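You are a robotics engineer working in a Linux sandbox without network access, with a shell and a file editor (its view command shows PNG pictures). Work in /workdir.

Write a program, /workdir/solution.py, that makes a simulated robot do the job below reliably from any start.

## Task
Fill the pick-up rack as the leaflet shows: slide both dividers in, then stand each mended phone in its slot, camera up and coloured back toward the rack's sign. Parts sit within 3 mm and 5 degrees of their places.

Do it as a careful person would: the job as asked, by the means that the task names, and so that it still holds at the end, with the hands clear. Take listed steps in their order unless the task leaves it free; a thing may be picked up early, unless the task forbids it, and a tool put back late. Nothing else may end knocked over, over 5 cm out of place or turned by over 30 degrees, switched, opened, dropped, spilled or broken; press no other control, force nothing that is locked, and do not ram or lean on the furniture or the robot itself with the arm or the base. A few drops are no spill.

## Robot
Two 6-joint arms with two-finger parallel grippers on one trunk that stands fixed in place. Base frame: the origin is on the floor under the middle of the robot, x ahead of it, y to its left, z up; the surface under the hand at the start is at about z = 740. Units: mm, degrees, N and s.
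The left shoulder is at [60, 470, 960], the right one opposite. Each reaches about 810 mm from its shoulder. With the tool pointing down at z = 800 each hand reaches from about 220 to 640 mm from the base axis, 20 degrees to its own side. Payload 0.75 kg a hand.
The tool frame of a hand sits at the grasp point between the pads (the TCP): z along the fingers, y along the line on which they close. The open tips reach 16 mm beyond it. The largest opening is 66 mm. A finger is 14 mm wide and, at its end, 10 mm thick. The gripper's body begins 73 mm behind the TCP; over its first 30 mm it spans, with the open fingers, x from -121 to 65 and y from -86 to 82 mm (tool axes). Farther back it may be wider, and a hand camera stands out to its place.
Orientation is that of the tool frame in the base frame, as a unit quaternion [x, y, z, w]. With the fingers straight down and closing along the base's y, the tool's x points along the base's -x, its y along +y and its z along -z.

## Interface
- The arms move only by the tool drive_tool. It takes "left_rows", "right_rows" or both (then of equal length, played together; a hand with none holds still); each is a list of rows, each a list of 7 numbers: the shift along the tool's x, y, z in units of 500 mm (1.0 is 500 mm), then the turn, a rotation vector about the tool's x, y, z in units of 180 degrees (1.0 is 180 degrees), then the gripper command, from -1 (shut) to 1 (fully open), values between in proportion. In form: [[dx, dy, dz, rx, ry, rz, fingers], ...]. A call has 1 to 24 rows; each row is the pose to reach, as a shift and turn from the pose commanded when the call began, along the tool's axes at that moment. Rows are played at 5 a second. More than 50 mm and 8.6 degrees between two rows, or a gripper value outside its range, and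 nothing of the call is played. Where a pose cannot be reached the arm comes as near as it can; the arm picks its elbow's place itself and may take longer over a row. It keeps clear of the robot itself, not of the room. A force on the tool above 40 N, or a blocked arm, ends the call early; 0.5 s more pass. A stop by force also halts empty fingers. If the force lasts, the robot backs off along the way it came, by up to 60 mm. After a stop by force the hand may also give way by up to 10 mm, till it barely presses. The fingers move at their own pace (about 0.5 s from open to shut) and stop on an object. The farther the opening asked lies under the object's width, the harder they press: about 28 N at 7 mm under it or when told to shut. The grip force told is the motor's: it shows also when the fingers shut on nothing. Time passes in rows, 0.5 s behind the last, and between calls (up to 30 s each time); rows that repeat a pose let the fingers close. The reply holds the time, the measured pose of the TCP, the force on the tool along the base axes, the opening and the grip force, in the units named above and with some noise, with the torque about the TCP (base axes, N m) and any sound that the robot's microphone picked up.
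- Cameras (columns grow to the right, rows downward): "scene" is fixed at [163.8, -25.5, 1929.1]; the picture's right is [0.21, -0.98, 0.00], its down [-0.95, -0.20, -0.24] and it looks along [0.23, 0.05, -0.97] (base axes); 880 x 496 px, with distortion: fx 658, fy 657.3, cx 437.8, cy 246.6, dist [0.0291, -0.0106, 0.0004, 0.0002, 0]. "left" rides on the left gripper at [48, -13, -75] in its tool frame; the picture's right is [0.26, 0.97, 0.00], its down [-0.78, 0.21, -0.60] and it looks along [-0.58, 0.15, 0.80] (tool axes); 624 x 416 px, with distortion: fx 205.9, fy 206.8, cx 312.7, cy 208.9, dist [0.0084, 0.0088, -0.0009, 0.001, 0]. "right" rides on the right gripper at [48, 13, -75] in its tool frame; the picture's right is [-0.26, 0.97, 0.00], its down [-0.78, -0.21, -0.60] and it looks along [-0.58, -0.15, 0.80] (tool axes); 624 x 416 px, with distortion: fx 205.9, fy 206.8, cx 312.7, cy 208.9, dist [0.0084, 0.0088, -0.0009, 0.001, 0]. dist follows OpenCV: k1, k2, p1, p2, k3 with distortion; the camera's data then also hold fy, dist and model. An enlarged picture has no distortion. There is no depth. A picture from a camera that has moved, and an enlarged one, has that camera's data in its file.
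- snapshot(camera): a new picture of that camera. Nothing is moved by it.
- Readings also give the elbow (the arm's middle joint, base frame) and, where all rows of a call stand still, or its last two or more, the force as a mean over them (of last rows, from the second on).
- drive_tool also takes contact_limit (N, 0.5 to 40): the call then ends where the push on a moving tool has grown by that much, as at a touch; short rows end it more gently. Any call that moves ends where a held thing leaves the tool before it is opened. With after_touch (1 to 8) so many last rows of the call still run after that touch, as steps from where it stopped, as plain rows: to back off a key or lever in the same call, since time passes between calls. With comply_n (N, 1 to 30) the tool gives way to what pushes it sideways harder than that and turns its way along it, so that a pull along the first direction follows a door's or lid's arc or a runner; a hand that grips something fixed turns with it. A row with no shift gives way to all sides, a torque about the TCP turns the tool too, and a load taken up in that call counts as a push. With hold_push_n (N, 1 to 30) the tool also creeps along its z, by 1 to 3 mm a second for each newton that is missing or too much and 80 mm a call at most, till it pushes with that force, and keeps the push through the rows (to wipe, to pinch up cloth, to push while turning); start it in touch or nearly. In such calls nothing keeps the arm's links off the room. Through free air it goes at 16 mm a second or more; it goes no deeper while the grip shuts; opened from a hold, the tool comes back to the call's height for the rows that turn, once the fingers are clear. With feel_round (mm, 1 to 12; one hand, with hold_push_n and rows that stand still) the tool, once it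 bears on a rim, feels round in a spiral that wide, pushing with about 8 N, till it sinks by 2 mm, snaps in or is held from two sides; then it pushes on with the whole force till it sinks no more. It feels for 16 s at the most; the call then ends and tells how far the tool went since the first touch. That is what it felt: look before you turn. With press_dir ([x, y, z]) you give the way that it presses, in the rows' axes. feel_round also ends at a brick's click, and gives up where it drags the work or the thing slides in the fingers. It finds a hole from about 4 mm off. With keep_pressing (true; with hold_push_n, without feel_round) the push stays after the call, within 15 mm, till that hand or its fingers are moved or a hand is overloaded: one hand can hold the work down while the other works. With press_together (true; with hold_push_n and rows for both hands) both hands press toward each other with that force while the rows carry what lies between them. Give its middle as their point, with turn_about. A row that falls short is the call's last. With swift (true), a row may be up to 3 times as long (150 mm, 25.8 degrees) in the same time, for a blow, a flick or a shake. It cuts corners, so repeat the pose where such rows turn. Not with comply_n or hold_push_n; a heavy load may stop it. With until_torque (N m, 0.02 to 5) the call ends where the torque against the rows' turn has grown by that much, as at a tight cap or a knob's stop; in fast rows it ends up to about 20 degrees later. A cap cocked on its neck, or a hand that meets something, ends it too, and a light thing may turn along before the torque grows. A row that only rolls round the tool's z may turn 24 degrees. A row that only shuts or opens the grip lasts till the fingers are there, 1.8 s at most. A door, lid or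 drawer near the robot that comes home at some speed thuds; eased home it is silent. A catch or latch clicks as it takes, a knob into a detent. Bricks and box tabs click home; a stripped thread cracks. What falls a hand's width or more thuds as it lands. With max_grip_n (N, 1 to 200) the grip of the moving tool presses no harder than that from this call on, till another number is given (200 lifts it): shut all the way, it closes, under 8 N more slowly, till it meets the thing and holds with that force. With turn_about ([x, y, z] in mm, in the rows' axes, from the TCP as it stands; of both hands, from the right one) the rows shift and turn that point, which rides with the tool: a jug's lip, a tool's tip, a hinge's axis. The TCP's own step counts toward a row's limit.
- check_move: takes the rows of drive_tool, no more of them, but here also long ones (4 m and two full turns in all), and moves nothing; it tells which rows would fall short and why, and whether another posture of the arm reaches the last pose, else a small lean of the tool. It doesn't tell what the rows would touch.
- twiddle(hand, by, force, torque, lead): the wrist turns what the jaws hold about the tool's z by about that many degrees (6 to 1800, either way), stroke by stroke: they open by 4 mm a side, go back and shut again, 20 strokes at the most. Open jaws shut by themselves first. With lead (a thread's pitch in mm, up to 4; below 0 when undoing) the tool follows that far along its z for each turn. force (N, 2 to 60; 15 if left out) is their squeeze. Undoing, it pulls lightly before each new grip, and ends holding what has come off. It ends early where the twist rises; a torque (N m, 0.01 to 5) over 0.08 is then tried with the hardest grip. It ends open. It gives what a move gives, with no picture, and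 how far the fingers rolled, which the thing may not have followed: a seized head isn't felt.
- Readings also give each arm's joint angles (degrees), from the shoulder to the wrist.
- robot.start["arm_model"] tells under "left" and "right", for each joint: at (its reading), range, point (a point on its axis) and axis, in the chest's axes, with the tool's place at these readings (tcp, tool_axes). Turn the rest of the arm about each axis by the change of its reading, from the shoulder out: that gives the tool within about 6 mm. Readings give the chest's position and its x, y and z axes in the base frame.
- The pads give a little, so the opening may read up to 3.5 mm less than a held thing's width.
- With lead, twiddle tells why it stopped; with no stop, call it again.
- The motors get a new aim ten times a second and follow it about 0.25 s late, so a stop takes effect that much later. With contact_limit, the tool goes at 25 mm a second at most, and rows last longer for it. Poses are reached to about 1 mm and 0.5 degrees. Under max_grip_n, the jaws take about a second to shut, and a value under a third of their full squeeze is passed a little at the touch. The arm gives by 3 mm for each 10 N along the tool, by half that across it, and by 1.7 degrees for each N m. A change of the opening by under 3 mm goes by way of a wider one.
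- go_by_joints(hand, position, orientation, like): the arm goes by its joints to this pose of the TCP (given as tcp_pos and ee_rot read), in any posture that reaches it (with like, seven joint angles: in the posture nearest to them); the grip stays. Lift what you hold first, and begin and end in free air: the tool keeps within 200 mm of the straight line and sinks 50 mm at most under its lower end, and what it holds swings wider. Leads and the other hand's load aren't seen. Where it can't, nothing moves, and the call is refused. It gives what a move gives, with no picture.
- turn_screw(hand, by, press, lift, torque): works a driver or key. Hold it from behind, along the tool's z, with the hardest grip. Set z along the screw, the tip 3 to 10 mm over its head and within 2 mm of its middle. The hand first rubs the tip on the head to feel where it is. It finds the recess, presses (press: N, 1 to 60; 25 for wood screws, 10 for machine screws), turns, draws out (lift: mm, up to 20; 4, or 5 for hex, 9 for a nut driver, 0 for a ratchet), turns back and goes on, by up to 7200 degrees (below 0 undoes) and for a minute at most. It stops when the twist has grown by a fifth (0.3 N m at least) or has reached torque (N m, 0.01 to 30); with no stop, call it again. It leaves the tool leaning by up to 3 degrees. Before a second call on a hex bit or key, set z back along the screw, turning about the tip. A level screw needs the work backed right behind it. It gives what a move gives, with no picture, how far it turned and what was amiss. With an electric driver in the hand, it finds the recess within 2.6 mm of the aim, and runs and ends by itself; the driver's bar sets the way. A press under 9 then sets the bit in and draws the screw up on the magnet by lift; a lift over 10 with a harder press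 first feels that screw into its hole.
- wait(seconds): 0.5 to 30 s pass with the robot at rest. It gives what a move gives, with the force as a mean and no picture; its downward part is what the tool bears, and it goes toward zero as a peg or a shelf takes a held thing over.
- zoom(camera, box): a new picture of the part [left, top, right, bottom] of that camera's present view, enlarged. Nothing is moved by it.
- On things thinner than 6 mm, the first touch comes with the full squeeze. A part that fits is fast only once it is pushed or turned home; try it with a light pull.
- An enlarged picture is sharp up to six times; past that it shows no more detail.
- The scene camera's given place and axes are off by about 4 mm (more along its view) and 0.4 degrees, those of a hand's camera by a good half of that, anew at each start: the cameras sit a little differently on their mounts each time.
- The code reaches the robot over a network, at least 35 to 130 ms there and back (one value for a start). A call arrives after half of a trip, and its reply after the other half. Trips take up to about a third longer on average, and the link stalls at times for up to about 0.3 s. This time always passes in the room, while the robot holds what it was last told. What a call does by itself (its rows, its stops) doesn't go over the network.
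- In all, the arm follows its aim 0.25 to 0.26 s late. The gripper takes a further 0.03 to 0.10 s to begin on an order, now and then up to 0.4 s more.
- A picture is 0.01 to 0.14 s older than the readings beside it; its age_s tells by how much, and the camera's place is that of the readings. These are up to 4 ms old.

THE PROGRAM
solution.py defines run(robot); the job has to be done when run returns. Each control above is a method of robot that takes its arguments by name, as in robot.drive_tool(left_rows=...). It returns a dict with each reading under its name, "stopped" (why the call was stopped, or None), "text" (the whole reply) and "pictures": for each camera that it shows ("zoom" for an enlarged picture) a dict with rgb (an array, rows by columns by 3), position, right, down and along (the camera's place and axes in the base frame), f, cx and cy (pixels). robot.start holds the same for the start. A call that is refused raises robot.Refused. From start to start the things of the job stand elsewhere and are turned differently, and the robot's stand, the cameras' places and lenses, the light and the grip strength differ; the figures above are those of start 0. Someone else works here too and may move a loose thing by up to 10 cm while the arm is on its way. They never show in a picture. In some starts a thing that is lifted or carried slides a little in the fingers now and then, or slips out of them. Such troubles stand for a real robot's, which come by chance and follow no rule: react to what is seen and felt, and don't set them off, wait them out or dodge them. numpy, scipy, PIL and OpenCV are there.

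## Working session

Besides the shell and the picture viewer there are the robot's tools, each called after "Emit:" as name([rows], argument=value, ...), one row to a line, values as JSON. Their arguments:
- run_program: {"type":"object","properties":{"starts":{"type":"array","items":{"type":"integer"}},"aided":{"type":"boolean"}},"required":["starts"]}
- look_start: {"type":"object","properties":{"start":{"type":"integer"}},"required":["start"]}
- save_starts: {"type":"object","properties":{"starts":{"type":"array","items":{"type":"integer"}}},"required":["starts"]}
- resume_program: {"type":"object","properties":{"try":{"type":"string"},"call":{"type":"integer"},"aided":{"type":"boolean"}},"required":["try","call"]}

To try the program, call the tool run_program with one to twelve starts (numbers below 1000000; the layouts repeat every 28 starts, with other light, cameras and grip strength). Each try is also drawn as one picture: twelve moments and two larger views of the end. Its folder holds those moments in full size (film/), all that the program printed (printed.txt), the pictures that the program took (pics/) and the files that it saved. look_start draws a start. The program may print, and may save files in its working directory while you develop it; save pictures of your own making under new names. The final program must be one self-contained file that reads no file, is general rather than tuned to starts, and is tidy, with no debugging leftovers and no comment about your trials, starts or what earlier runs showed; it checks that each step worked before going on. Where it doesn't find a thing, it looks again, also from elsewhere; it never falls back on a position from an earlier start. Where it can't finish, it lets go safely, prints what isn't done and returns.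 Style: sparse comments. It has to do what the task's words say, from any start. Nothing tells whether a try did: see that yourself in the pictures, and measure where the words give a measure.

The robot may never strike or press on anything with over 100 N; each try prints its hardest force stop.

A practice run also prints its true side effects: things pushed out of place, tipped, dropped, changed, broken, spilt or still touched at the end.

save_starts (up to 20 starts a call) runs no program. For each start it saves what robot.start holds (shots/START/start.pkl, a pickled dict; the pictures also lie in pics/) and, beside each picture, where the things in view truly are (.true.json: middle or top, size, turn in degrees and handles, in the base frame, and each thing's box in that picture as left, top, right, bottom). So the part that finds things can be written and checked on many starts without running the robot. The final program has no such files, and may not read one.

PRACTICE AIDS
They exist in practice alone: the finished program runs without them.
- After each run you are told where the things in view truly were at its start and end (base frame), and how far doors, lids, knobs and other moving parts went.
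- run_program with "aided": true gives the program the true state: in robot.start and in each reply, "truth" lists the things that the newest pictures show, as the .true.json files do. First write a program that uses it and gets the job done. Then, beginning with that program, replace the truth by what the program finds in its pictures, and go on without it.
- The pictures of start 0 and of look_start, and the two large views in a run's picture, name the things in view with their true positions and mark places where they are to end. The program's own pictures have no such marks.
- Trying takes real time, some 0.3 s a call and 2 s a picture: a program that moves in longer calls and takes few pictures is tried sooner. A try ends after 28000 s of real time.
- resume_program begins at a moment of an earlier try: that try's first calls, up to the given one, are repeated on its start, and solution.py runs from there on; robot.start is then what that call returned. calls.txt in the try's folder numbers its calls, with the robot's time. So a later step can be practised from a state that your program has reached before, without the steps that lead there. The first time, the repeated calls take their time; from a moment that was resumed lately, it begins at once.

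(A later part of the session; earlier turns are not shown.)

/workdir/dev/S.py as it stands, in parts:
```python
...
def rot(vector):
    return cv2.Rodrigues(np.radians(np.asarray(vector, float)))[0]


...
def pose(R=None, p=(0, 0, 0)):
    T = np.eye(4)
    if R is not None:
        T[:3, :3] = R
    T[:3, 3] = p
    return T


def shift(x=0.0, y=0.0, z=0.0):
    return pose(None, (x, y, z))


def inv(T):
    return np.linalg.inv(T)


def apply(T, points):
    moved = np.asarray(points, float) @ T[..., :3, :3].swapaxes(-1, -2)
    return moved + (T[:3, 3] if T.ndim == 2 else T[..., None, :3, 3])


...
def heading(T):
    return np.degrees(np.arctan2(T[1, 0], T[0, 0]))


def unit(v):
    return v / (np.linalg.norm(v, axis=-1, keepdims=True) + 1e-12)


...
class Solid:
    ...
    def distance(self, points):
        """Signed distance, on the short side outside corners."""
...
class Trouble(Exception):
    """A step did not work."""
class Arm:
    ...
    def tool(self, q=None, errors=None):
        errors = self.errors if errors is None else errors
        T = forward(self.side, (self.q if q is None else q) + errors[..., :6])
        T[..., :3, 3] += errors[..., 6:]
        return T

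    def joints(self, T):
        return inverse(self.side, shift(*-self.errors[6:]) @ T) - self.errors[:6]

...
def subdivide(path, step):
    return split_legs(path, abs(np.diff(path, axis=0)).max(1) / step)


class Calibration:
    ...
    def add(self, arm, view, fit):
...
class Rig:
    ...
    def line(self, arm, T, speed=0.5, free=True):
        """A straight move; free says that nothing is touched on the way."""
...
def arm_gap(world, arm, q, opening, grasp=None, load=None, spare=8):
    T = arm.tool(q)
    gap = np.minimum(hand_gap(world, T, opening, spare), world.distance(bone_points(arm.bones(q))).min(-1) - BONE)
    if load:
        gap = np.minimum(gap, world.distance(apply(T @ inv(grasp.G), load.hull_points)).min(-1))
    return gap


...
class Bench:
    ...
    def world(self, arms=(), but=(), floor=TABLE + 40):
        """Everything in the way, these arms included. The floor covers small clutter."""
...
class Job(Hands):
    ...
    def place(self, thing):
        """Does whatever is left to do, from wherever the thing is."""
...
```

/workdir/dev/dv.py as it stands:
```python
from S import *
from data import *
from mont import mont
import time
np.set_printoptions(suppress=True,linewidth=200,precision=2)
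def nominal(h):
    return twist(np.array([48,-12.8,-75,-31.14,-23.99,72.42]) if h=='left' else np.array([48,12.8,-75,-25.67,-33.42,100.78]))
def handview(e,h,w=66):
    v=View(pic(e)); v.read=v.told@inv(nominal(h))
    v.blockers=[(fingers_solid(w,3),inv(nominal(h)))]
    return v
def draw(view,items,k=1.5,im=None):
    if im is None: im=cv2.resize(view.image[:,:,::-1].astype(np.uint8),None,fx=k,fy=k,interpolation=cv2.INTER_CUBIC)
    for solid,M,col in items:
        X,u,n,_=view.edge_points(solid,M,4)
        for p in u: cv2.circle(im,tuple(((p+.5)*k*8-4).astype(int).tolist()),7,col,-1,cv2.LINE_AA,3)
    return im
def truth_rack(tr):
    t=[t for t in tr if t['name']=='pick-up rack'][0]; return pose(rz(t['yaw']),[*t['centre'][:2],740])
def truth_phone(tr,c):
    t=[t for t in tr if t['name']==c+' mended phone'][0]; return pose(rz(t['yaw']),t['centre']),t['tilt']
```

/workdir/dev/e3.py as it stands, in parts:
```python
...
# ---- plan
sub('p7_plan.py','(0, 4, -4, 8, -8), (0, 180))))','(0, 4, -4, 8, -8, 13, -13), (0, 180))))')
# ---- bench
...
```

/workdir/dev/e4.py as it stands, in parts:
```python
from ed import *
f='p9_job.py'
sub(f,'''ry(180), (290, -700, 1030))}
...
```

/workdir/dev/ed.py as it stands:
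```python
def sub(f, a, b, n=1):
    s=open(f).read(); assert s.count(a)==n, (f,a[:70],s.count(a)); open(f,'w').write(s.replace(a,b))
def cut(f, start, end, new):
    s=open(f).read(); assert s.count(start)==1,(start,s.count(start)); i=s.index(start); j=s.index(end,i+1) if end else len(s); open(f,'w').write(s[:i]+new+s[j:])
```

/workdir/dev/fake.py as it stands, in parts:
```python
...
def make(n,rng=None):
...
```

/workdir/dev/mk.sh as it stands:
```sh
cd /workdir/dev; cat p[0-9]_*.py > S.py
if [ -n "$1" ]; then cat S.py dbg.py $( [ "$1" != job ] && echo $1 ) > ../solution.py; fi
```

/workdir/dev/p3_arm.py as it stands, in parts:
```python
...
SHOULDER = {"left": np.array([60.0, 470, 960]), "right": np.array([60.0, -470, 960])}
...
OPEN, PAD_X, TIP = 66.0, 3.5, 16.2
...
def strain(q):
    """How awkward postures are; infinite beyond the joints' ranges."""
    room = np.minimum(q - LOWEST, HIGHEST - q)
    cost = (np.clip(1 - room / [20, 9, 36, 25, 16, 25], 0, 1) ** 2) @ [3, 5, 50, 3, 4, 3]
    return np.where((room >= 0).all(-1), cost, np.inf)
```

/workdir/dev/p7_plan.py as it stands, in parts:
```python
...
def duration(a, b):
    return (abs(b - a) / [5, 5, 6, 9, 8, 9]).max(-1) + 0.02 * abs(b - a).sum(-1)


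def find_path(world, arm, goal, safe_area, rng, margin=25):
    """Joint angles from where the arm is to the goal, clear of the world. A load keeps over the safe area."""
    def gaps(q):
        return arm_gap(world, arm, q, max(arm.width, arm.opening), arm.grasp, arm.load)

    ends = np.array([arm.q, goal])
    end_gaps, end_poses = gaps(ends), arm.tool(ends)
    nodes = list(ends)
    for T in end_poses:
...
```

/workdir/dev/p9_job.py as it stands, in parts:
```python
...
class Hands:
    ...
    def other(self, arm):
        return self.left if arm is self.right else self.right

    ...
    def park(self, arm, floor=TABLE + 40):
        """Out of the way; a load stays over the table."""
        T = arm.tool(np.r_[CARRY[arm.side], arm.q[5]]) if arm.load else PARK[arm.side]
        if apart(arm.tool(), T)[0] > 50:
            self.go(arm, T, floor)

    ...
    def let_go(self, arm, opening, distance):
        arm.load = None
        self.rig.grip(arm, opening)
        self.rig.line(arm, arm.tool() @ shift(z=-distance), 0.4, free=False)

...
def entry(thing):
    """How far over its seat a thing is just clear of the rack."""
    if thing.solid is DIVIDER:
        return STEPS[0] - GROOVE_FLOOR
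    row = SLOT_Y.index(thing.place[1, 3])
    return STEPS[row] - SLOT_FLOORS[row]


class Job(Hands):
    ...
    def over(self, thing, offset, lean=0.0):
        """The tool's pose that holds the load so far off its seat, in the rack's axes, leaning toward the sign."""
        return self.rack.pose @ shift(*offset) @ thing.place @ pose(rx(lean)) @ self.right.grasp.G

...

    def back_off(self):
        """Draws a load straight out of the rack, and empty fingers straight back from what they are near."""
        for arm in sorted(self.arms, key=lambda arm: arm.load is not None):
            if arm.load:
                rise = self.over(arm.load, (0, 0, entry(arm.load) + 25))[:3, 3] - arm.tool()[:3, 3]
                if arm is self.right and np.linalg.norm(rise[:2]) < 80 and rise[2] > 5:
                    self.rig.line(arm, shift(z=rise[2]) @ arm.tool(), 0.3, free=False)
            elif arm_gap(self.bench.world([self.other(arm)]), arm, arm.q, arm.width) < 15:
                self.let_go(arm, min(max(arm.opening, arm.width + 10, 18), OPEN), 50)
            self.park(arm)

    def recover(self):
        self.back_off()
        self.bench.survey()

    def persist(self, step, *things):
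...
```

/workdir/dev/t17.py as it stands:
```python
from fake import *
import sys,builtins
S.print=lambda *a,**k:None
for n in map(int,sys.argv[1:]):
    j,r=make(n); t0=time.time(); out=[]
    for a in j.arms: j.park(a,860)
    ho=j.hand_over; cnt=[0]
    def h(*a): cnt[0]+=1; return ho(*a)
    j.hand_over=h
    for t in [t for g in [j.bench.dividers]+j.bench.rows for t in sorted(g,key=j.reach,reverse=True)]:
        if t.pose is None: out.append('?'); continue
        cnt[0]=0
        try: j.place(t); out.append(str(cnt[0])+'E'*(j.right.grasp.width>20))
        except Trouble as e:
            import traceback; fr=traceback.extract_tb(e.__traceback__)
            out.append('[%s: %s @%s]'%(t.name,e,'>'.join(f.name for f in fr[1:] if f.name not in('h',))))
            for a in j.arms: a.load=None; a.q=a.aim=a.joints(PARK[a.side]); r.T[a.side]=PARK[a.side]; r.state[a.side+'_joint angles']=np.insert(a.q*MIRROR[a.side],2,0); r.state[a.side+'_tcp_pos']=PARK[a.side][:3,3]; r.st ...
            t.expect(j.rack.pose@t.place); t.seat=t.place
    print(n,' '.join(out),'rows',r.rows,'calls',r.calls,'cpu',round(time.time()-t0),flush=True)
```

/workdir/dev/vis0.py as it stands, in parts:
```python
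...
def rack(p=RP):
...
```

```bash
cd /workdir/dev; cat p4_vision.py p5_scene.py
```

```text
# ---------------------------------------------------------------- fitting solids to pictures

DRAWS, SCATTER = np.random.default_rng(0).normal(size=(2500, 6)), np.random.default_rng(0).random((1500, 2))


def tone(rgb):
    """Two colour differences and the brightness, all logarithmic."""
    r, g, b = np.moveaxis(np.log(np.asarray(rgb, np.float32) + 12), -1, 0)
    return np.stack([(r - g) * 0.707, (r + g - 2 * b) * 0.408, (r + g + b) / 3], -1)


def unlike(tones, reference, shade=0.45):
    """How far tones lie from a reference tone. On strong colours hue counts most and shade least."""
    strength = np.hypot(*reference[:2])
    light = (tones[..., 2] - reference[2]) / (0.35 + 0.9 * strength)
    light = np.maximum(light, -shade * light)
    if strength < 0.13:
        return np.sqrt((((tones - reference)[..., :2] / 0.1) ** 2).sum(-1) + light ** 2)
    a, b = reference[:2] / strength
    along = np.maximum(tones[..., 0] * a + tones[..., 1] * b, 0)
    hue = (tones[..., 1] * a - tones[..., 0] * b) / (0.045 + 0.16 * along)
    return np.sqrt(hue ** 2 + (np.log((along + 0.06) / (strength + 0.06)) / 0.5) ** 2 + light ** 2)


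class View:
    """A picture without distortion. Poses called M are in the camera's frame."""

    def __init__(self, picture, gain=np.float32(1)):
        self.f, self.c = picture["f"], np.array([picture["cx"], picture["cy"]])
        U, _, V = np.linalg.svd(np.c_[picture["right"], picture["down"], picture["along"]])
        self.told = self.T = pose(U @ V, picture["position"])
        self.image = np.minimum(picture["rgb"].astype(np.float32) * gain, 255 * gain.min())
        self.size = np.array(self.image.shape[1::-1])
        self.blockers, self.camera, self.q = [], None, None

    def project(self, points):
        return self.pixels(apply(inv(self.T), points))

    def pixels(self, P):
        return self.c + self.f * P[..., :2] / np.maximum(P[..., 2:], 1e-3)

    def rays(self, u):
        return np.concatenate([(u - self.c) / self.f, np.ones(u.shape[:-1] + (1,))], -1)

    def inside(self, u, margin):
        return ((u >= margin) & (u <= self.size - 1 - margin)).all(-1)

    def sample(self, u, image=None):
        u = u.astype(np.float32)
        return cv2.remap(self.image if image is None else image, u[..., 0], u[..., 1], cv2.INTER_LINEAR,
                         borderMode=cv2.BORDER_REPLICATE)

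    def hidden(self, P):
        out = np.zeros(P.shape[:-1], bool)
        for solid, M in self.blockers:
            out |= hit(solid, M, P)[0] < 1
        return out

    def edge_points(self, solid, M, spacing):
        """Visible points on edges: on the solid, in the picture, their normals there, and which are outline."""
        E = solid.edges
        facing = ((E[:, 2:4] * (inv(M)[:3, 3] - E[:, :1])).sum(-1) > 0) & ~mirrors(solid, M, E[:, 2:4])
        rim = facing.sum(1) == 1
        shown = rim | (facing.all(1) & ((E[:, 2] * E[:, 3]).sum(1) < 0.8))
        inner = np.where(rim[:, None], -np.where(facing[:, :1], E[:, 3], E[:, 2]), unit(E[:, 4] - E[:, 0]))[shown]
        E, rim = E[shown], rim[shown]
        length = np.linalg.norm(self.pixels(apply(M, E[:, 0])) - self.pixels(apply(M, E[:, 1])), axis=1)
        ends = np.r_[0, np.cumsum(np.clip(length / spacing, 1e-3, 80))]
        at = np.arange(0.5, ends[-1])
        i = np.searchsorted(ends, at) - 1
        X = E[i, 0] + ((at - ends[i]) / np.diff(ends)[i])[:, None] * (E[i, 1] - E[i, 0])
        P = apply(M, X)
        u = self.pixels(P)
        keep = (P[:, 2] > 20) & self.inside(u, 4) & ~self.hidden(P)
        if len(solid.pieces) > 1:
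            keep &= hit(solid, M, P)[0] > 1 - 0.6 / np.linalg.norm(P, axis=1)
        along = unit(self.pixels(apply(M, X + 0.1 * unit(E[i, 1] - E[i, 0]))) - u)
        n = np.c_[-along[:, 1], along[:, 0]]
        inward = self.pixels(apply(M, X + 0.1 * inner[i])) - u
        n[(n * inward).sum(1) > 0] *= -1
        return X[keep], u[keep], n[keep], rim[i][keep]

    def profiles(self, u, n, offsets, blur):
        image = cv2.GaussianBlur(self.image, (0, 0), blur)
        line = u[:, None] + offsets[:, None] * n[:, None]
        side = np.c_[n[:, 1], -n[:, 0]][:, None]
        return sum(self.sample(line + k * side, image) for k in (-2, 0, 2)) / 3

    def slopes(self, M, X, n):
        """Pixels that edge points move along their normals, for each mm and degree of the solid."""
        P = apply(M, X)
        z = P[:, 2:]
        g = self.f * np.c_[n / z, -(n * P[:, :2]).sum(1, keepdims=True) / z ** 2] @ M[:3, :3]
        return np.c_[g, np.radians(np.cross(X, g))]

    def colour_of(self, solid, M):
        """Taken from the faces that are seen most squarely, since gloss pales the others."""
        corners = np.clip(self.pixels(apply(M, solid.points)), 0, self.size - 1)
        u = corners.min(0) + np.ptp(corners, axis=0) * SCATTER
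        depth, square, _ = facing(solid, M, self.rays(u))
        u, depth, square = u[square > 0], depth[square > 0], square[square > 0]
        shown = ~self.hidden(self.rays(u) * depth[:, None])
        if shown.sum() < 5:
            return np.zeros(3)
        return np.median(self.sample(u[None, shown & (square >= min(0.5, np.sort(square[shown])[-5] * 0.8))])[0], 0)


def mirrors(solid, M, normals):
    """A phone's screen seen at a slant shows only its surroundings."""
    return (normals[..., 2] < -0.99) & (solid is PHONE and not shows_screen(M))


def shows_screen(M):
    return unit(inv(M)[:3, 3])[2] < -0.6


def hit(solid, M, rays):
    back = inv(M)
    depth, face = solid.cast(back[:3, 3], rays.reshape(-1, 3) @ back[:3, :3].T)
    return depth.reshape(rays.shape[:-1]), face.reshape(rays.shape[:-1])


def facing(solid, M, rays):
    """Where rays meet a solid, the cosine of their slant (0 on a phone's screen, -1 for a miss) and the normals."""
    depth, face = hit(solid, M, rays)
    normal = solid.planes[face, :3] @ M[:3, :3].T
    square = -(normal * unit(rays)).sum(-1) * ((solid.planes[face, 2] > -0.99) | (solid is not PHONE))
    return depth, np.where(face < 0, -1, square), normal


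class Edges:
    """Points on a solid's edges, with a score for each offset at which the edge might truly lie."""

    def __init__(self, view, X, u, n, rim, scores, step):
        self.view, self.X, self.u, self.n, self.rim, self.scores, self.step = view, X, u, n, rim, scores, step
        self.reach = scores.shape[1] // 2

    def search(self, M, root):
        """The best pose out of many drawn from the spread root."""
        J = self.view.slopes(M, self.X, self.n) @ root / self.step
        rows = np.arange(len(J))
        centre, spread = np.zeros(6), np.eye(6) * 1.2
        for _ in range(6):
            blur = np.clip(0.15 * np.sqrt(((J @ spread) ** 2).sum(1).mean()), 0.7, 3)
            scores = np.pad(gaussian_filter1d(self.scores.clip(0) ** 2, blur, axis=1) * blur, ((0, 0), (1, 1)))
            trial = centre + DRAWS @ spread.T
            at = np.clip(np.rint(trial @ J.T).astype(int) + self.reach + 1, 0, scores.shape[1] - 1)
            best = trial[np.argsort(0.001 * (trial ** 2).sum(1) - scores[rows, at].mean(1))[:40]]
            centre, spread = best[:10].mean(0), np.linalg.cholesky(np.cov(best.T) * 1.5 + 1e-4 * np.eye(6))
        return M @ twist(root @ best[0])

    def settle(self, M, guess, root, wide):
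        """Least squares on the pose and on how much blur swells the outline."""
        a, b, c = self.scores[:, :-2], self.scores[:, 1:-1], self.scores[:, 2:]
        weight = np.where((b > a) & (b >= c) & (b > 0.25), b, 0) ** 3
        place = np.arange(1 - self.reach, self.reach) + np.clip((a - c) / np.minimum(a - 2 * b + c, -1e-6), -1, 1) / 2
        prior, swell = block_diag(inv(root @ root.T), 2.0), 0.0
        for sigma in np.geomspace(wide, 0.8, 8) * self.step:
            now = ((self.view.pixels(apply(M, self.X)) - self.u) * self.n).sum(1) + swell * self.rim
            error = place * self.step - now[:, None]
            w = weight * np.exp(-0.5 * (error / sigma) ** 2)
            total = w.sum(1)
            self.found = total / (total + 0.05)
            J = np.c_[self.view.slopes(M, self.X, self.n), self.rim]
            trust = self.found / (2 * self.step) ** 2
            H = J.T @ (J * trust[:, None])
            pull = J.T @ (trust * (w * error).sum(1) / (total + 1e-9)) - prior @ np.r_[untwist(inv(guess) @ M), swell]
            step = np.linalg.solve(H + prior, pull)
            M, swell = M @ twist(step[:6]), swell + step[6]
        self.information = H[:6, :6] - np.outer(H[6, :6], H[6, :6]) / (H + prior)[6, 6]
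        return M


def outline_edges(view, solid, M, colour, step, reach):
    X, u, n, rim = view.edge_points(solid, M, 6)
    if rim.sum() < 12:
        return None
    beside = view.rays(u[:, None] + np.array([-2.5, 2.5])[:, None] * step * n[:, None])
    _, square, normal = facing(solid, M, beside)
    keep = rim | ((square >= 0).all(1) & (len(solid.pieces) == 1))
    X, u, n, rim, square = X[keep], u[keep], n[keep], rim[keep], np.where(rim, square[:, 0], square.min(1))[keep]
    more_lit = np.diff(normal[keep] @ view.T[2, :3])
    real = view.profiles(u, n, np.arange(-reach - 3, reach + 4) * step, 0.6 * step)
    far = unlike(tone(real), tone(colour))
    within, beyond = (far[:, :-6] + far[:, 1:-5]) / 2, (far[:, 5:-1] + far[:, 6:]) / 2
    against_light = np.clip(-2 * more_lit * np.sign((real[:, 4:-2] - real[:, 2:-4]).sum(2)), 0, 1)
    fitting = np.where(rim[:, None],
                       0.7 + 0.7 * (beyond - within) / (beyond + within + 0.3) - 0.15 * np.clip(within - 1.5, 0, 3),
                       0.9 - 0.25 * np.clip(np.maximum(within, beyond) - 1.5, 0, 3))
    if solid is PHONE:
        fitting += (0.8 - fitting) * np.clip(2.25 - 5 * abs(square[:, None]), 0, 1)
    fitting -= 0.35 * against_light * ~rim[:, None]
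    change = np.linalg.norm(real[:, 4:-2] - real[:, 2:-4], axis=2)
    level = real[:, 3:-3].mean(2).min(1, keepdims=True) * 0.05 + 4
    peak = change / maximum_filter1d(change + 1e-3, 5, axis=1)
    scores = peak * change / (change + level) * gaussian_filter1d(fitting.clip(0.2, 1), 1.0, axis=1)
    return Edges(view, X, u, n, rim, scores, step)


def face_shades(solid):
    normal, offset = solid.planes[:, :3], -solid.planes[:, 3]
    outer = ((abs(normal[:, 0]) > 0.99) & (offset > 128)) | ((abs(normal[:, 1]) > 0.99) & (offset > 57))
    _, first, kind = np.unique(np.c_[np.round(normal * 2.4) + 0.0, outer], axis=0, return_index=True,
                               return_inverse=True)
    up = normal[first, 2]
    return kind.ravel(), np.where(up > 0.85, 1, np.where(up > 0.2, 0.88, np.where(outer[first], 0.66, 0.48)))


RACK_KIND, RACK_SHADE = face_shades(RACK)


def rack_edges(view, M, step, reach, learn):
    """The rack's edges lie close together, so whole rendered profiles are matched."""
    X, u, n, _ = view.edge_points(RACK, M, 7)
    half, none = 4, len(RACK_SHADE)
    rays = view.rays(u[:, None] + np.arange(-3 * half - 1, 3 * half + 2)[:, None] / 3 * step * n[:, None])
    depth, face = hit(RACK, M, rays)
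    keep = ~view.hidden(rays[:, ::13] * np.minimum(depth[:, ::13, None], 2000)).any(1)
    if keep.sum() < 20:
        return None
    X, u, n, face = X[keep], u[keep], n[keep], face[keep]
    kind = np.where(face < 0, none, RACK_KIND[face])
    real = view.profiles(u, n, np.arange(-half - reach, half + reach + 1) * step, 0.55 * step)
    middle, coarse = real[:, reach:reach + 2 * half + 1], kind[:, 1::3]
    colours = np.r_[RACK_SHADE, 0][:, None] ** [1, 1, 1.6] * np.percentile(middle[coarse < none], 80, axis=0)
    for k in range(none * learn):
        pure = (kind[:, :-2:3] == k) & (coarse == k) & (kind[:, 2::3] == k)
        if pure.sum() > 15:
            colours[k] = np.median(middle[pure], 0)
    light = (middle.sum(2) * (coarse < none)).sum(1) / (colours[coarse].sum((1, 2)) + 1)
    model = colours[kind] * (light.clip(0.3, 1.3)[:, None, None] if learn else 1)
    behind = np.where(coarse[:, :1] == none, real[:, 0], real[:, -1])
    model = np.where((kind == none)[..., None], behind[:, None], model)
    model = np.diff(gaussian_filter1d(model, 2.4, axis=1, mode="nearest")[:, 1::3], axis=1)
    model *= np.hanning(2 * half + 4)[2:-2, None] ** 0.5
    windows = np.lib.stride_tricks.sliding_window_view(np.diff(real, axis=1), 2 * half, axis=1)
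    size = np.sqrt((model ** 2).sum((1, 2)))[:, None]
    scores = np.einsum("nsck,nkc->ns", windows, model) / (size + 3)
    scores /= np.sqrt((windows ** 2).sum((2, 3)) + (0.6 * size) ** 2 + 16)
    keep = size[:, 0] > 7
    if keep.sum() < 20:
        return None
    return Edges(view, X[keep], u[keep], n[keep], np.zeros(keep.sum()), scores[keep], step)


Fit = namedtuple("Fit", "M quality information")


def spread(*parts):
    """Root of the sum of spreads, each given as (frame within the solid's frame, six deviations or a root)."""
    total = np.zeros((6, 6))
    for T, deviations in parts:
        R = T[:3, :3]
        A = np.block([[R, np.radians(np.cross(T[:3, 3], R.T).T)], [np.zeros((3, 3)), R]])
        A = A @ (np.diag(deviations) if np.ndim(deviations) == 1 else deviations)
        total += A @ A.T
    return np.linalg.cholesky(total)


def fit_outline(view, solid, guess, root, colour):
    X, _, n, _ = view.edge_points(solid, guess, 12)
    span = 2.8 * np.sqrt(((view.slopes(guess, X, n) @ root) ** 2).sum(1).max(initial=0))
    first = np.clip(span / 25, 1.5, 3)
    M = guess
    for step, reach in (first, int(np.clip(span / first, 6, 35))), (1.5, 7), (1, 5), (1, 3):
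        edges = outline_edges(view, solid, M, colour, step, reach)
        if edges is None:
            return Fit(guess, 0.0, np.zeros((6, 6)))
        if M is guess:
            M = edges.settle(edges.search(M, root), guess, root, 1.5)
        else:
            M = edges.settle(M, guess, root, reach / 2)
        colour = view.colour_of(solid, M) if solid is PHONE else colour
    return Fit(M, edges.found.mean(), edges.information)


def turn_onto_rack(view, M, widest, rolls):
    """Turns the camera so that the rack's edges meet those in the picture best."""
    _, u, n, _ = view.edge_points(RACK, M, 9)
    if len(u) < 20:
        return M
    face = hit(RACK, M, view.rays(u[:, None] + np.array([-4, 4])[:, None] * n[:, None]))[1]
    contrast = np.diff(np.where(face < 0, 0.3, RACK_SHADE[RACK_KIND[face]]))[:, 0]
    grey = np.log(cv2.GaussianBlur(view.image[..., 0], (0, 0), 2.5) + 20)
    slope = np.dstack([cv2.Sobel(grey, cv2.CV_32F, 1, 0), cv2.Sobel(grey, cv2.CV_32F, 0, 1)]) / 8
    slope /= np.linalg.norm(slope, axis=2, keepdims=True) + 0.015
    rays = view.rays(u)
    axis = unit(rays.mean(0))
    across = unit(np.cross([0, 1, 0], axis))
    axes = np.array([across, np.cross(axis, across)])
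    steps = np.arange(-widest, widest, max(np.degrees(3 / view.f), widest / 30))
    grid = np.stack(np.meshgrid(steps, steps), -1).reshape(-1, 2)
    best = -np.inf, np.eye(3)
    for roll in np.arange(-int(rolls / 1.5), int(rolls / 1.5) + 1) * 1.5:
        P = rays @ rot(axis * roll).T
        moves = np.array([view.pixels(P @ rot(a).T) - view.pixels(P @ rot(-a).T) for a in axes]) / 2
        U = view.pixels(P).astype(np.float32) + np.tensordot(grid, moves, 1).astype(np.float32)
        score = (np.einsum("gnk,nk->gn", view.sample(U, slope), n.astype(np.float32)) * view.inside(U, 0)) @ contrast
        if score.max() > best[0]:
            best = score.max(), rot(grid[score.argmax()] @ axes) @ rot(axis * roll)
    return pose(best[1]) @ M


def fit_rack(view, guess, root):
    widest = min(np.degrees(2.5 * np.linalg.norm(root[:3]) / np.linalg.norm(guess[:3, 3])), 9)
    M = guess
    if widest > 2.5 or view.camera == "scene":
        M = turn_onto_rack(view, guess, widest, max(widest, 2 * np.linalg.norm(root[5])))
    for step, reach in (2.5, 6), (1.6, 5), (1, 5), (1, 3):
        edges = rack_edges(view, M, step, reach, step < 2)
        if edges is None:
            return Fit(guess, 0.0, np.zeros((6, 6)))
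        M = edges.settle(M, guess, root, reach * 0.6)
    return Fit(M, edges.found.mean(), edges.information)


# ---------------------------------------------------------------- searching the table

AREA = box(200, 830, -640, 640, TABLE, TABLE)
CELL, LEVEL = 2.5, TABLE + 15


class TopView:
    """A picture laid flat on the table; rows run along x and columns along y."""

    def __init__(self, view):
        self.view, self.corner = view, AREA[0, :2]
        cells = np.indices(((AREA[-1] - AREA[0])[:2] / CELL).astype(int)).transpose(1, 2, 0)
        self.points = np.dstack([self.corner + cells * CELL, np.full(cells.shape[:2], LEVEL)])
        P = apply(inv(view.T), self.points)
        u = view.pixels(P)
        self.seen = view.inside(u, 0) & (P[..., 2] > 0) & ~view.hidden(P)
        self.image = view.sample(u, cv2.GaussianBlur(view.image, (0, 0), 0.6))
        self.tones = tone(self.image)

    def white_balance(self):
        """The gains that give the table its usual colour."""
        green = self.seen & (self.tones[..., 0] < -0.08) & (abs(self.tones[..., 1]) < 0.35)
        return (COLOURS["table"] / np.median(self.image[green], 0)).astype(np.float32)

    def likeness(self, *names):
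        far = np.min([unlike(self.tones, tone(COLOURS[name]), 1.2 if name == "white" else 0.45) for name in names], 0)
        return np.where(self.seen, 1 / (1 + (far / 0.9) ** 2), 0)

    def cells(self, points):
        eye = self.view.T[:3, 3]
        flat = eye + (points - eye) * ((LEVEL - eye[2]) / (points[..., 2:] - eye[2]))
        return (flat[..., :2] - self.corner) / CELL

    def shape(self, points, size=None, origin=(0, 0)):
        hull = cv2.convexHull(np.rint((self.cells(points) - origin)[:, ::-1] * 16).astype(np.int32))
        mask = np.zeros(size or self.seen.shape, np.uint8)
        return cv2.fillConvexPoly(mask, hull, 255, cv2.LINE_AA, 4).astype(np.float32) / 255

    def match(self, likeness, points, stances, count, near=None):
        """Poses at which the outline of these points is filled with a colour that its surroundings lack."""
        middle = np.array([480.0, -150.0]) if near is None else near
        centre, low = (middle - self.corner) / CELL, np.zeros(2, int)
        reach = int(abs(self.cells(apply(shift(*middle) @ np.array(stances), points)) - centre).max()) + 5
        if near is not None:
            low = np.maximum(centre - reach - 10, 0).astype(int)
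            likeness = likeness[low[0]:low[0] + 2 * reach + 20, low[1]:low[1] + 2 * reach + 20]
        size = [next_fast_len(n + reach, True) for n in likeness.shape]
        spectrum = rfft2(np.float32(likeness), size)
        scores = []
        for stance in stances:
            inner = self.shape(apply(shift(*middle) @ stance, points), (2 * reach + 1,) * 2, centre - reach)
            ring = cv2.dilate(inner, cv2.getStructuringElement(cv2.MORPH_ELLIPSE, (7, 7))) - inner
            kernel = rfft2((inner / inner.sum() - ring / ring.sum())[::-1, ::-1], size)
            scores.append(irfft2(spectrum * kernel, size)[reach:, reach:][:likeness.shape[0], :likeness.shape[1]])
        best, which = np.max(scores, 0), np.argmax(scores, 0)
        if near is not None:
            best[np.hypot(*(np.indices(best.shape).T + low - centre).T) > 8] = -1
        found = []
        for _ in range(count):
            at = np.unravel_index(best.argmax(), best.shape)
            found.append((best[at], shift(*(self.corner + (low + at) * CELL)) @ stances[which[at]]))
            outline = self.shape(apply(found[-1][1], points), best.shape, low)
            best[cv2.dilate(outline, np.ones((13, 13))) > 0] = -1
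        return found


def stances(height, step, span=360, R=np.eye(3)):
    return [pose(rz(yaw) @ R, (0, 0, height)) for yaw in np.arange(0, span, step)]


def face_of(view, M):
    """The face that a phone shows, at two pixels to the mm, with its y down the rows."""
    y, x = np.mgrid[-60:60.1:0.5, -27:27.1:0.5]
    P = apply(M, np.dstack([x, y, np.full(x.shape, 3.9 * np.sign(inv(M)[2, 3]))]))
    u = view.pixels(P)
    return view.sample(u), view.inside(u, 0) & ~view.hidden(P)


def camera_end(view, M):
    """Above zero where the lenses and the flash lie at the +y end."""
    face, seen = face_of(view, M)
    seen &= unit(inv(M)[:3, 3])[2] > 0.3
    grey = cv2.GaussianBlur(np.log(face.mean(2) + 25), (0, 0), 1.0)
    marks = np.clip(abs(grey - cv2.GaussianBlur(grey, (0, 0), 5)) - 0.02, 0, 0.25) * seen
    return np.log((marks[-90:-8, 8:66].mean() + 0.001) / (marks[8:90, -66:-8].mean() + 0.001))


def plainness(view, M):
    """Near 1 on the smooth middle of a phone, near 0 on print."""
    grey = np.log(face_of(view, M)[0][80:160, 14:-14].mean(2) + 25)
    return 1 / (1 + (np.mean(abs(cv2.GaussianBlur(grey, (0, 0), 2) - cv2.GaussianBlur(grey, (0, 0), 8))) / 0.02) ** 2)
```

```bash
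cd /workdir/dev; python3 - <<'E'
from ed import *
cut('p9_job.py','    def back_off(self):','    def recover(self):','''    def back_off(self):
        """Draws a load straight out of the rack, and empty fingers straight back from what they are near."""
        for arm in sorted(self.arms, key=lambda arm: arm.load is not None):
            try:
                if arm.load:
                    rise = self.over(arm.load, (0, 0, entry(arm.load) + 25))[:3, 3] - arm.tool()[:3, 3]
                    if arm is self.right and np.linalg.norm(rise[:2]) < 80 and rise[2] > 5:
                        self.rig.line(arm, shift(z=rise[2]) @ arm.tool(), 0.3, free=False)
                elif arm_gap(self.bench.world([self.other(arm)]), arm, arm.q, arm.width) < 15:
                    self.let_go(arm, min(max(arm.opening, arm.width + 10, 18), OPEN), 50)
            except Trouble as trouble:
                print(f"Backing off another way: {trouble}.")
            self.park(arm)

''')
E
sh mk.sh; (python3 t17.py 0 2 4 6 8 10 12 > /tmp/a.txt 2>&1 &) ; python3 t17.py 1 3 5 7 9 11 13; sleep 20; cat /tmp/a.txt
```

```text
1 0 0 1 1 1E 1 1 1 2 1 1 rows 1938 calls 318 cpu 22
3 0 0 1 1 1 1 1 1 1 1 2 rows 1956 calls 316 cpu 20
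5 0 0 1 1 1 1 1 1 2 1 1 rows 2066 calls 329 cpu 27
7 0 0 1 1 1 1 1 1 2 1 1 rows 2194 calls 338 cpu 24
9 0 0 1 1E 1 1 1 2 2 1 1 rows 2183 calls 352 cpu 32
11 0 0 1 3 1 3 1 2 2 2 1 rows 2677 calls 427 cpu 36
13 0 0 1 1 1 1 1 2 2 1 1 rows 2263 calls 367 cpu 27
0 0 0 1 1 1 1 1 1 1 1 1 rows 2616 calls 662 cpu 33
2 0 0 1 1 1 1 1 3 2 2 1 rows 2350 calls 365 cpu 36
4 0 0 2 1E 1 1 1 2 2 1 1 rows 2435 calls 409 cpu 33
6 0 0 1E 1E 2E 2 1 3 1 1 2 rows 2208 calls 380 cpu 29
8 0 0 1 1 1 1 1 1 2 1 2 rows 2432 calls 414 cpu 25
10 0 0 1 1 1 1 1 1 [purple phone: no clear way for the right arm @place>insert>go>find_path] 1 1 rows 2008 calls 319 cpu 29
12 0 0 1 1 1 2 1 1 1 1 2 rows 2100 calls 336 cpu 15
```

```bash
cd /workdir/dev; cat > t63.py <<'E'
from fake import *
import sys
S.print=lambda *a,**k:None
n=int(sys.argv[1])
j,r=make(n)
for a in j.arms: j.park(a,860)
fp=S.find_path
def f(world,arm,goal,safe,rng,margin=25):
    try: return fp(world,arm,goal,safe,rng,margin)
    except Trouble:
        ends=np.array([arm.q,goal]); print(ends.round(), arm.tool(ends)[:,:3,3], arm_gap(world,arm,ends,max(arm.width,arm.opening),arm.grasp,arm.load), strain(ends))
        print('grasp',apply(arm.grasp.G,[PAD_X,0,TIP]),arm.grasp.G[:3,2], 'rack', j.rack.pose[:3,3], heading(j.rack.pose))
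        print('other', j.other(arm).q.round())
        for k in range(5):
            try: print(len(fp(world,arm,goal,safe,rng,margin)))
            except Trouble: print('no')
        pickle.dump((world.corners,arm.q,goal,arm.grasp),open('/tmp/fp.pkl','wb'))
        raise
S.find_path=f
for t in [t for g in [j.bench.dividers]+j.bench.rows for t in sorted(g,key=j.reach,reverse=True)]:
    if t.pose is not None: j.place(t)
E
python3 t63.py 10 2>&1 | head -20
```

```text
[[ 45.  27. 112. 144.  53. 119.]
 [  5.  30.  69.   0.  82.  29.]] [[ 389.7    -5.93  961.4 ]
 [ 556.21 -428.48  945.54]] [59.37 12.57] [0.01 0.  ]
grasp [-1.05 37.55  0.  ] [-0. -1. -0.] rack [ 494. -357.  740.] -24.000000000000004
other [ 46.  -6. 103.  -0.  83.   0.]
3
5
3
3
4
Traceback (most recent call last):
  File "/workdir/dev/t63.py", line 21, in <module>
    if t.pose is not None: j.place(t)
                           ~~~~~~~^^^
  File "/workdir/dev/S.py", line 1921, in place
    self.insert(thing)
    ~~~~~~~~~~~^^^^^^^
  File "/workdir/dev/S.py", line 1798, in insert
    self.go(arm, self.over(thing, (0, 0, rim + 25)))
    ~~~~~~~^^^^^^^^^^^^^^^^^^^^^^^^^^^^^^^^^^^^^^^^^
```

```bash
cd /workdir/dev; python3 - <<'E'
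from ed import *
cut('p7_plan.py','def find_path(',None,'''def way_points(arm, ends, rng):
    """Postures above and behind both ends of a move, and random ones between those."""
    nodes = list(ends)
    for T in arm.tool(ends):
        out = unit((T[:3, 3] - SHOULDER[arm.side]) * [1, 1, 0])
        for up, back, pitch in product((0, 45, 100, 170), (0, 60, 140), (0, 15, 35)):
            nodes.append(arm.joints(pose(rot(np.cross(out, [0, 0, pitch])) @ T[:3, :3],
                                         T[:3, 3] - back * out + [0, 0, up])))
    a, b = np.array(nodes)[rng.integers(len(nodes), size=(2, 80))]
    nodes = np.vstack([nodes[2:], a + rng.random((80, 6)) * (b - a)])
    return nodes[np.isfinite(strain(nodes))]


def shortest_route(nodes, cost, clear):
    """From the first node to the second. Only the legs of promising routes are checked."""
    checked = set()
    while len(checked) < 600:
        length, previous = dijkstra(cost, indices=1, return_predecessors=True)
        if not np.isfinite(length[0]):
            break
        route = [0]
        while route[-1] != 1:
            route.append(previous[route[-1]])
        fresh = [leg for leg in map(frozenset, zip(route, route[1:])) if leg not in checked]
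        if not fresh:
            return nodes[route[1:]]
        checked.add(fresh[0])
        i, j = fresh[0]
        q = subdivide(nodes[[i, j]], 1.5)
        if not (clear(q[::5]).all() and clear(q).all()):
            cost[i, j] = cost[j, i] = np.inf
    return None


def find_path(world, arm, goal, safe_area, rng):
    """Joint angles from where the arm is to the goal, clear of the world. A load keeps over the safe area."""
    def gaps(q):
        return arm_gap(world, arm, q, max(arm.width, arm.opening), arm.grasp, arm.load)

    def clear(q):
        away = np.linalg.norm(arm.tool(q)[:, None, :3, 3] - end_places, axis=2) + abs(q[:, None] - ends).max(2)
        return gaps(q) > np.minimum(margin, (np.minimum(end_gaps - 1.5, 0.7 * end_gaps) + 0.1 * away).min(1))

    ends = np.array([arm.q, goal])
    end_gaps, end_places = gaps(ends), arm.tool(ends)[:, :3, 3]
    for margin in 25, 25, 20, 15:
        nodes = way_points(arm, ends, rng)
        nodes = np.vstack([ends, nodes[clear(nodes)]])
        cost = duration(nodes[:, None], nodes) + 1
        if arm.load:
            at = (arm.tool((nodes[:, None] + nodes) / 2) @ inv(arm.grasp.G))[..., :3, 3]
            cost *= 1 + safe_area.distance(at).clip(0) / 40
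        route = shortest_route(nodes, cost, clear)
        if route is not None:
            return route
    raise Trouble(f"no clear way for the {arm.side} arm")
''')
E
sh mk.sh; (python3 t17.py 0 > /tmp/a.txt 2>&1 &) ; python3 t17.py 10; sleep 8; cat /tmp/a.txt; sh mk.sh job; ls ../runs | tail -3
```

```text
10 0 0 1 1 1 1 1 1 2 1 1 rows 2097 calls 330 cpu 32
0 0 0 1 1 1 1 1 1 1 1 1 rows 2616 calls 662 cpu 31
017_start2
017_start5
017_start9
```

```bash
cd /workdir/dev; cat > t64.py <<'E'
from fake import *
import sys,traceback,collections
S.print=lambda *a,**k:None
n=int(sys.argv[1])
j,r=make(n)
for a in j.arms: j.park(a,860)
C=collections.Counter()
d=r.drive_tool
def dd(**k):
    C[(cur,)+tuple(f.name for f in traceback.extract_stack()[2:-3])]+=1; return d(**k)
r.drive_tool=dd
for t in [t for g in [j.bench.dividers]+j.bench.rows for t in sorted(g,key=j.reach,reverse=True)]:
    cur=t.name
    if t.pose is not None: j.place(t)
for k,v in C.most_common(6): print(v,k)
print(j.right.q,j.right.aim)
E
python3 t64.py 0
```

```text
32 ('orange phone', 'insert', 'seat', 'hover', 'settle', 'line', 'drive', 'send')
32 ('blue phone', 'insert', 'seat', 'hover', 'settle', 'line', 'drive', 'send')
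32 ('white phone', 'insert', 'seat', 'hover', 'settle', 'line', 'drive', 'send')
32 ('black phone', 'insert', 'seat', 'hover', 'settle', 'line', 'drive', 'send')
32 ('pink phone', 'insert', 'seat', 'hover', 'settle', 'line', 'drive', 'send')
32 ('green phone', 'insert', 'seat', 'hover', 'settle', 'line', 'drive', 'send')
[  22.93   25.89   65.38    4.07   74.71 -157.64] [  23.12   26.05   65.24    4.11   74.76 -157.4 ]
```

Emit:
run_program(starts=[0,2,10,8,3,4,6,7,11,12,13,1], aided=true)

```text
start 0: the program ran to its end; ended at 1505 s after 1187 calls; force stops 1, the hardest at 40 N; side effects: none; picture: runs/018_start0/film.png
truly, at the start (base frame, mm): pick-up rack middle [576.0, -218.0, 788.0], turned 83.0 degrees; rack divider middle [350.0, -47.0, 796.0], turned -76.0 degrees; rack divider middle [360.0, -85.0, 796.0], turned -76.0 degrees; white mended phone middle [344.0, 251.0, 755.0], turned -89.0 degrees; blue mended phone middle [592.0, 277.0, 755.0], turned 87.0 degrees; orange mended phone middle [341.0, 71.0, 755.0], turned -90.0 degrees; green mended phone middle [591.0, 97.0, 755.0], turned -92.0 degrees; pink mended phone middle [295.0, 369.0, 754.0], turned 180.0 degrees; black mended phone middle [679.0, 368.0, 751.0], turned -83.0 degrees; red mended phone middle [342.0, 161.0, 755.0], turned 90.0 degrees; yellow mended phone middle [592.0, 187.0, 755.0], turned -92.0 degrees; purple mended phone middle [591.0, 7.0, 755.0], turned -88.0 degrees; mailer right front ear middle [317.0, 755.0, 741.0], turned to -0.0 degrees (shut 90.0, open 0.0); mailer right wall top middle [405.0, 708.0, 741.0], turned to 0.0 degrees (shut 90.0, open 0.0); mailer right outer wall middle [405.0, 744.0, 741.0], turned to -0.0 degrees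 (shut 90.0, open 0.0); mailer right inner wall middle [405.0, 673.0, 741.0], turned to 0.0 degrees (shut 90.0, open 0.0)
truly, at the end (base frame, mm): pick-up rack middle [576.0, -218.0, 788.0], turned 83.0 degrees; rack divider middle [582.0, -176.0, 800.0], turned 83.0 degrees; rack divider middle [571.0, -259.0, 800.0], turned 83.0 degrees; white mended phone middle [528.0, -295.0, 846.0], turned 83.0 degrees; blue mended phone middle [538.0, -214.0, 846.0], turned 83.0 degrees; orange mended phone middle [549.0, -129.0, 846.0], turned 83.0 degrees; green mended phone middle [565.0, -301.0, 828.0], turned 83.0 degrees; pink mended phone middle [577.0, -217.0, 828.0], turned 83.0 degrees; black mended phone middle [449.0, -234.0, 744.0], turned -152.0 degrees; red mended phone middle [607.0, -307.0, 810.0], turned 83.0 degrees; yellow mended phone middle [618.0, -221.0, 810.0], turned 83.0 degrees; purple mended phone middle [591.0, 7.0, 755.0], turned -88.0 degrees; mailer right front ear middle [317.0, 755.0, 741.0], turned to -0.0 degrees (shut 90.0, open 0.0); mailer right wall top middle [405.0, 708.0, 741.0], turned to 0.0 degrees (shut 90.0, open 0.0); mailer right inner wall middle [405.0, 673.0, 741.0], turned to 0.0 degrees (shut 90.0, open 0.0); mailer right outer wall middle [405.0, 744.0, 741.0], turned to -0.0 degrees (shut 90.0, open 0.0)
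truly, parts that move: mailer right front ear turns from 90 (shut) to 0 (open) degrees: -0 at the start, -0 to -0 on the way, -0 at the end; mailer right wall top turns from 90 (shut) to 0 (open) degrees: 0 at the start, 0 to 0 on the way, 0 at the end; mailer right outer wall turns from 90 (shut) to 0 (open) degrees: -0 at the start, -0 to -0 on the way, -0 at the end; mailer right inner wall turns from 90 (shut) to 0 (open) degrees: 0 at the start, 0 to 0 on the way, 0 at the end; mailer right lid wing turns from 90 (shut) to 0 (open) degrees: 0 at the start, 0 to 0 on the way, 0 at the end; mailer right back ear turns from 90 (shut) to 0 (open) degrees: 0 at the start, 0 to 0 on the way, 0 at the end
Leaving it for later: no way to take the purple phone to its place.
Trying again: the black phone has left the right hand.
Trying again: the rack is not where it was.
Trying again: the rack is not where it was.
Trying again: the rack is not where it was.
Trying again: the rack is not where it was.
Leaving it for later: the black phone lies askew in the right hand.
Trying again: no way to take the purple phone to its place.
Trying again: no way to take the purple phone to its place.
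Trying again: no way to take the purple phone to its place.
Trying again: no way to take the purple phone to its place.
Trying again: no way to take the purple phone to its place.
Leaving it for later: no way to take the purple phone to its place.
Not in place: black phone, purple phone.
calls 1187 real 1969 sim 1485.5

start 2: the program ran to its end; ended at 1513 s after 1205 calls; force stops 1, the hardest at 40 N; side effects: none; picture: runs/018_start2/film.png
truly, at the start (base frame, mm): pick-up rack middle [407.0, -388.0, 788.0], turned -33.0 degrees; rack divider middle [338.0, -192.0, 796.0], turned -93.0 degrees; rack divider middle [336.0, -232.0, 796.0], turned -93.0 degrees; white mended phone middle [370.0, 115.0, 755.0], turned -88.0 degrees; blue mended phone middle [576.0, 93.0, 755.0], turned 78.0 degrees; orange mended phone middle [370.0, -65.0, 755.0], turned -89.0 degrees; green mended phone middle [597.0, -68.0, 755.0], turned 53.0 degrees; pink mended phone middle [348.0, 227.0, 755.0], turned -170.0 degrees; black mended phone middle [682.0, 216.0, 750.0], turned -88.0 degrees; red mended phone middle [332.0, 21.0, 755.0], turned -86.0 degrees; yellow mended phone middle [517.0, -173.0, 755.0], turned -110.0 degrees; purple mended phone middle [631.0, -375.0, 744.0], turned 14.0 degrees; short phone mat middle [370.0, 70.0, 745.0], turned -90.0 degrees; long phone mat middle [561.0, 4.0, 745.0], turned -99.0 degrees; divider stand middle [337.0, -214.0, 752.0], turned -93.0 degrees; charger middle [328.0, 334.0, 750.0], turned -94.0 degrees
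truly, at the end (base frame, mm): pick-up rack middle [408.0, -387.0, 788.0], turned -33.0 degrees; rack divider middle [442.0, -410.0, 800.0], turned -33.0 degrees; rack divider middle [372.0, -364.0, 800.0], turned -33.0 degrees; white mended phone middle [360.0, -307.0, 846.0], turned -33.0 degrees; blue mended phone middle [430.0, -353.0, 846.0], turned -33.0 degrees; orange mended phone middle [501.0, -397.0, 846.0], turned -33.0 degrees; green mended phone middle [597.0, -68.0, 755.0], turned 53.0 degrees; pink mended phone middle [408.0, -385.0, 828.0], turned -33.0 degrees; black mended phone middle [765.0, 201.0, 744.0], turned -69.0 degrees; red mended phone middle [317.0, -375.0, 810.0], turned -33.0 degrees; yellow mended phone middle [385.0, -422.0, 810.0], turned -32.0 degrees; purple mended phone middle [457.0, -466.0, 810.0], turned -34.0 degrees; mailer front wall middle [316.0, 725.0, 741.0], turned to 0.0 degrees (shut 90.0, open 0.0); mailer right front ear middle [317.0, 605.0, 741.0], turned to -0.0 degrees (shut 90.0, open 0.0); mailer middle [405.0, 725.0, 741.0], turned -90.0 degrees; mailer right outer wall middle [405.0, 594.0, 741.0], turned to -0.0 degrees (shut 90.0, open 0.0)
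truly, parts that move: mailer front wall turns from 90 (shut) to 0 (open) degrees: 0 at the start, 0 to 0 on the way, 0 at the end; mailer right front ear turns from 90 (shut) to 0 (open) degrees: -0 at the start, -0 to -0 on the way, -0 at the end; mailer right outer wall turns from 90 (shut) to 0 (open) degrees: -0 at the start, -0 to -0 on the way, -0 at the end; mailer left front ear turns from 90 (shut) to 0 (open) degrees: -0 at the start, -0 to -0 on the way, -0 at the end; mailer right inner wall turns from 90 (shut) to 0 (open) degrees: 0 at the start, 0 to 0 on the way, 0 at the end; mailer right lid wing turns from 90 (shut) to 0 (open) degrees: 0 at the start, 0 to 0 on the way, 0 at the end; mailer right back ear turns from 90 (shut) to 0 (open) degrees: 0 at the start, 0 to 0 on the way, 0 at the end; mailer lid turns from 90 (shut) to 0 (open) degrees: -0 at the start, -0 to -0 on the way, -0 at the end
Leaving it for later: the green phone is not where it was.
Trying again: no way to take the black phone to its place.
Trying again: no way to take the black phone to its place.
Trying again: no way to take the black phone to its place.
Trying again: no way to take the black phone to its place.
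Trying again: no way to take the black phone to its place.
Leaving it for later: no way to take the black phone to its place.
Trying again: the green phone is not where it was.
Trying again: the green phone is not where it was.
Trying again: the green phone is not where it was.
Trying again: the green phone is not where it was.
Trying again: the green phone is not where it was.
Leaving it for later: the green phone is not where it was.
Not in place: green phone, black phone.
calls 1205 real 1994 sim 1513.0

start 10: the program ran to its end; ended at 1116 s after 839 calls; force stops 0; side effects: none; picture: runs/018_start10/film.png
truly, at the start (base frame, mm): pick-up rack middle [494.0, -357.0, 788.0], turned -24.0 degrees; rack divider middle [346.0, -165.0, 796.0], turned -105.0 degrees; rack divider middle [335.0, -203.0, 796.0], turned -105.0 degrees; white mended phone middle [315.0, 178.0, 755.0], turned -68.0 degrees; blue mended phone middle [599.0, 174.0, 755.0], turned 76.0 degrees; orange mended phone middle [356.0, -14.0, 755.0], turned -91.0 degrees; green mended phone middle [566.0, -3.0, 755.0], turned -103.0 degrees; pink mended phone middle [315.0, 282.0, 753.0], turned 95.0 degrees; black mended phone middle [616.0, 263.0, 755.0], turned 76.0 degrees; red mended phone middle [360.0, 76.0, 755.0], turned 89.0 degrees; yellow mended phone middle [582.0, 86.0, 755.0], turned -103.0 degrees; purple mended phone middle [620.0, -159.0, 746.0], turned 144.0 degrees; short phone mat middle [361.0, 121.0, 745.0], turned -92.0 degrees; divider stand middle [340.0, -186.0, 752.0], turned -105.0 degrees; long phone mat middle [582.0, 86.0, 745.0], turned -101.0 degrees; charger middle [328.0, 384.0, 750.0], turned -94.0 degrees
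truly, at the end (base frame, mm): pick-up rack middle [570.0, -383.0, 788.0], turned -25.0 degrees; rack divider middle [532.0, -365.0, 800.0], turned -25.0 degrees; rack divider middle [607.0, -401.0, 800.0], turned -25.0 degrees; white mended phone middle [512.0, -312.0, 846.0], turned -24.0 degrees; blue mended phone middle [587.0, -346.0, 846.0], turned -25.0 degrees; orange mended phone middle [662.0, -380.0, 846.0], turned -25.0 degrees; green mended phone middle [492.0, -348.0, 828.0], turned -25.0 degrees; pink mended phone middle [571.0, -385.0, 828.0], turned -25.0 degrees; black mended phone middle [645.0, -420.0, 828.0], turned -25.0 degrees; red mended phone middle [475.0, -385.0, 810.0], turned -25.0 degrees; yellow mended phone middle [552.0, -419.0, 810.0], turned -24.0 degrees; purple mended phone middle [627.0, -454.0, 810.0], turned -25.0 degrees; mailer right front ear middle [317.0, 655.0, 741.0], turned to -0.0 degrees (shut 90.0, open 0.0); mailer front wall middle [316.0, 775.0, 741.0], turned to 0.0 degrees (shut 90.0, open 0.0); mailer right outer wall middle [405.0, 644.0, 741.0], turned to -0.0 degrees (shut 90.0, open 0.0); mailer middle [405.0, 775.0, 741.0], turned -90.0 degrees
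truly, parts that move: mailer right front ear turns from 90 (shut) to 0 (open) degrees: -0 at the start, -0 to -0 on the way, -0 at the end; mailer front wall turns from 90 (shut) to 0 (open) degrees: 0 at the start, 0 to 0 on the way, 0 at the end; mailer right outer wall turns from 90 (shut) to 0 (open) degrees: -0 at the start, -0 to -0 on the way, -0 at the end; mailer right inner wall turns from 90 (shut) to 0 (open) degrees: 0 at the start, 0 to 0 on the way, 0 at the end; mailer right wall top turns from 90 (shut) to 0 (open) degrees: 0 at the start, 0 to 0 on the way, 0 at the end
Trying again: the rack is not where it was.
Trying again: the green phone is not where it was.
Trying again: the green phone is not where it was.
Trying again: the green phone is not where it was.
The rack is filled.
calls 839 real 1447 sim 1115.9

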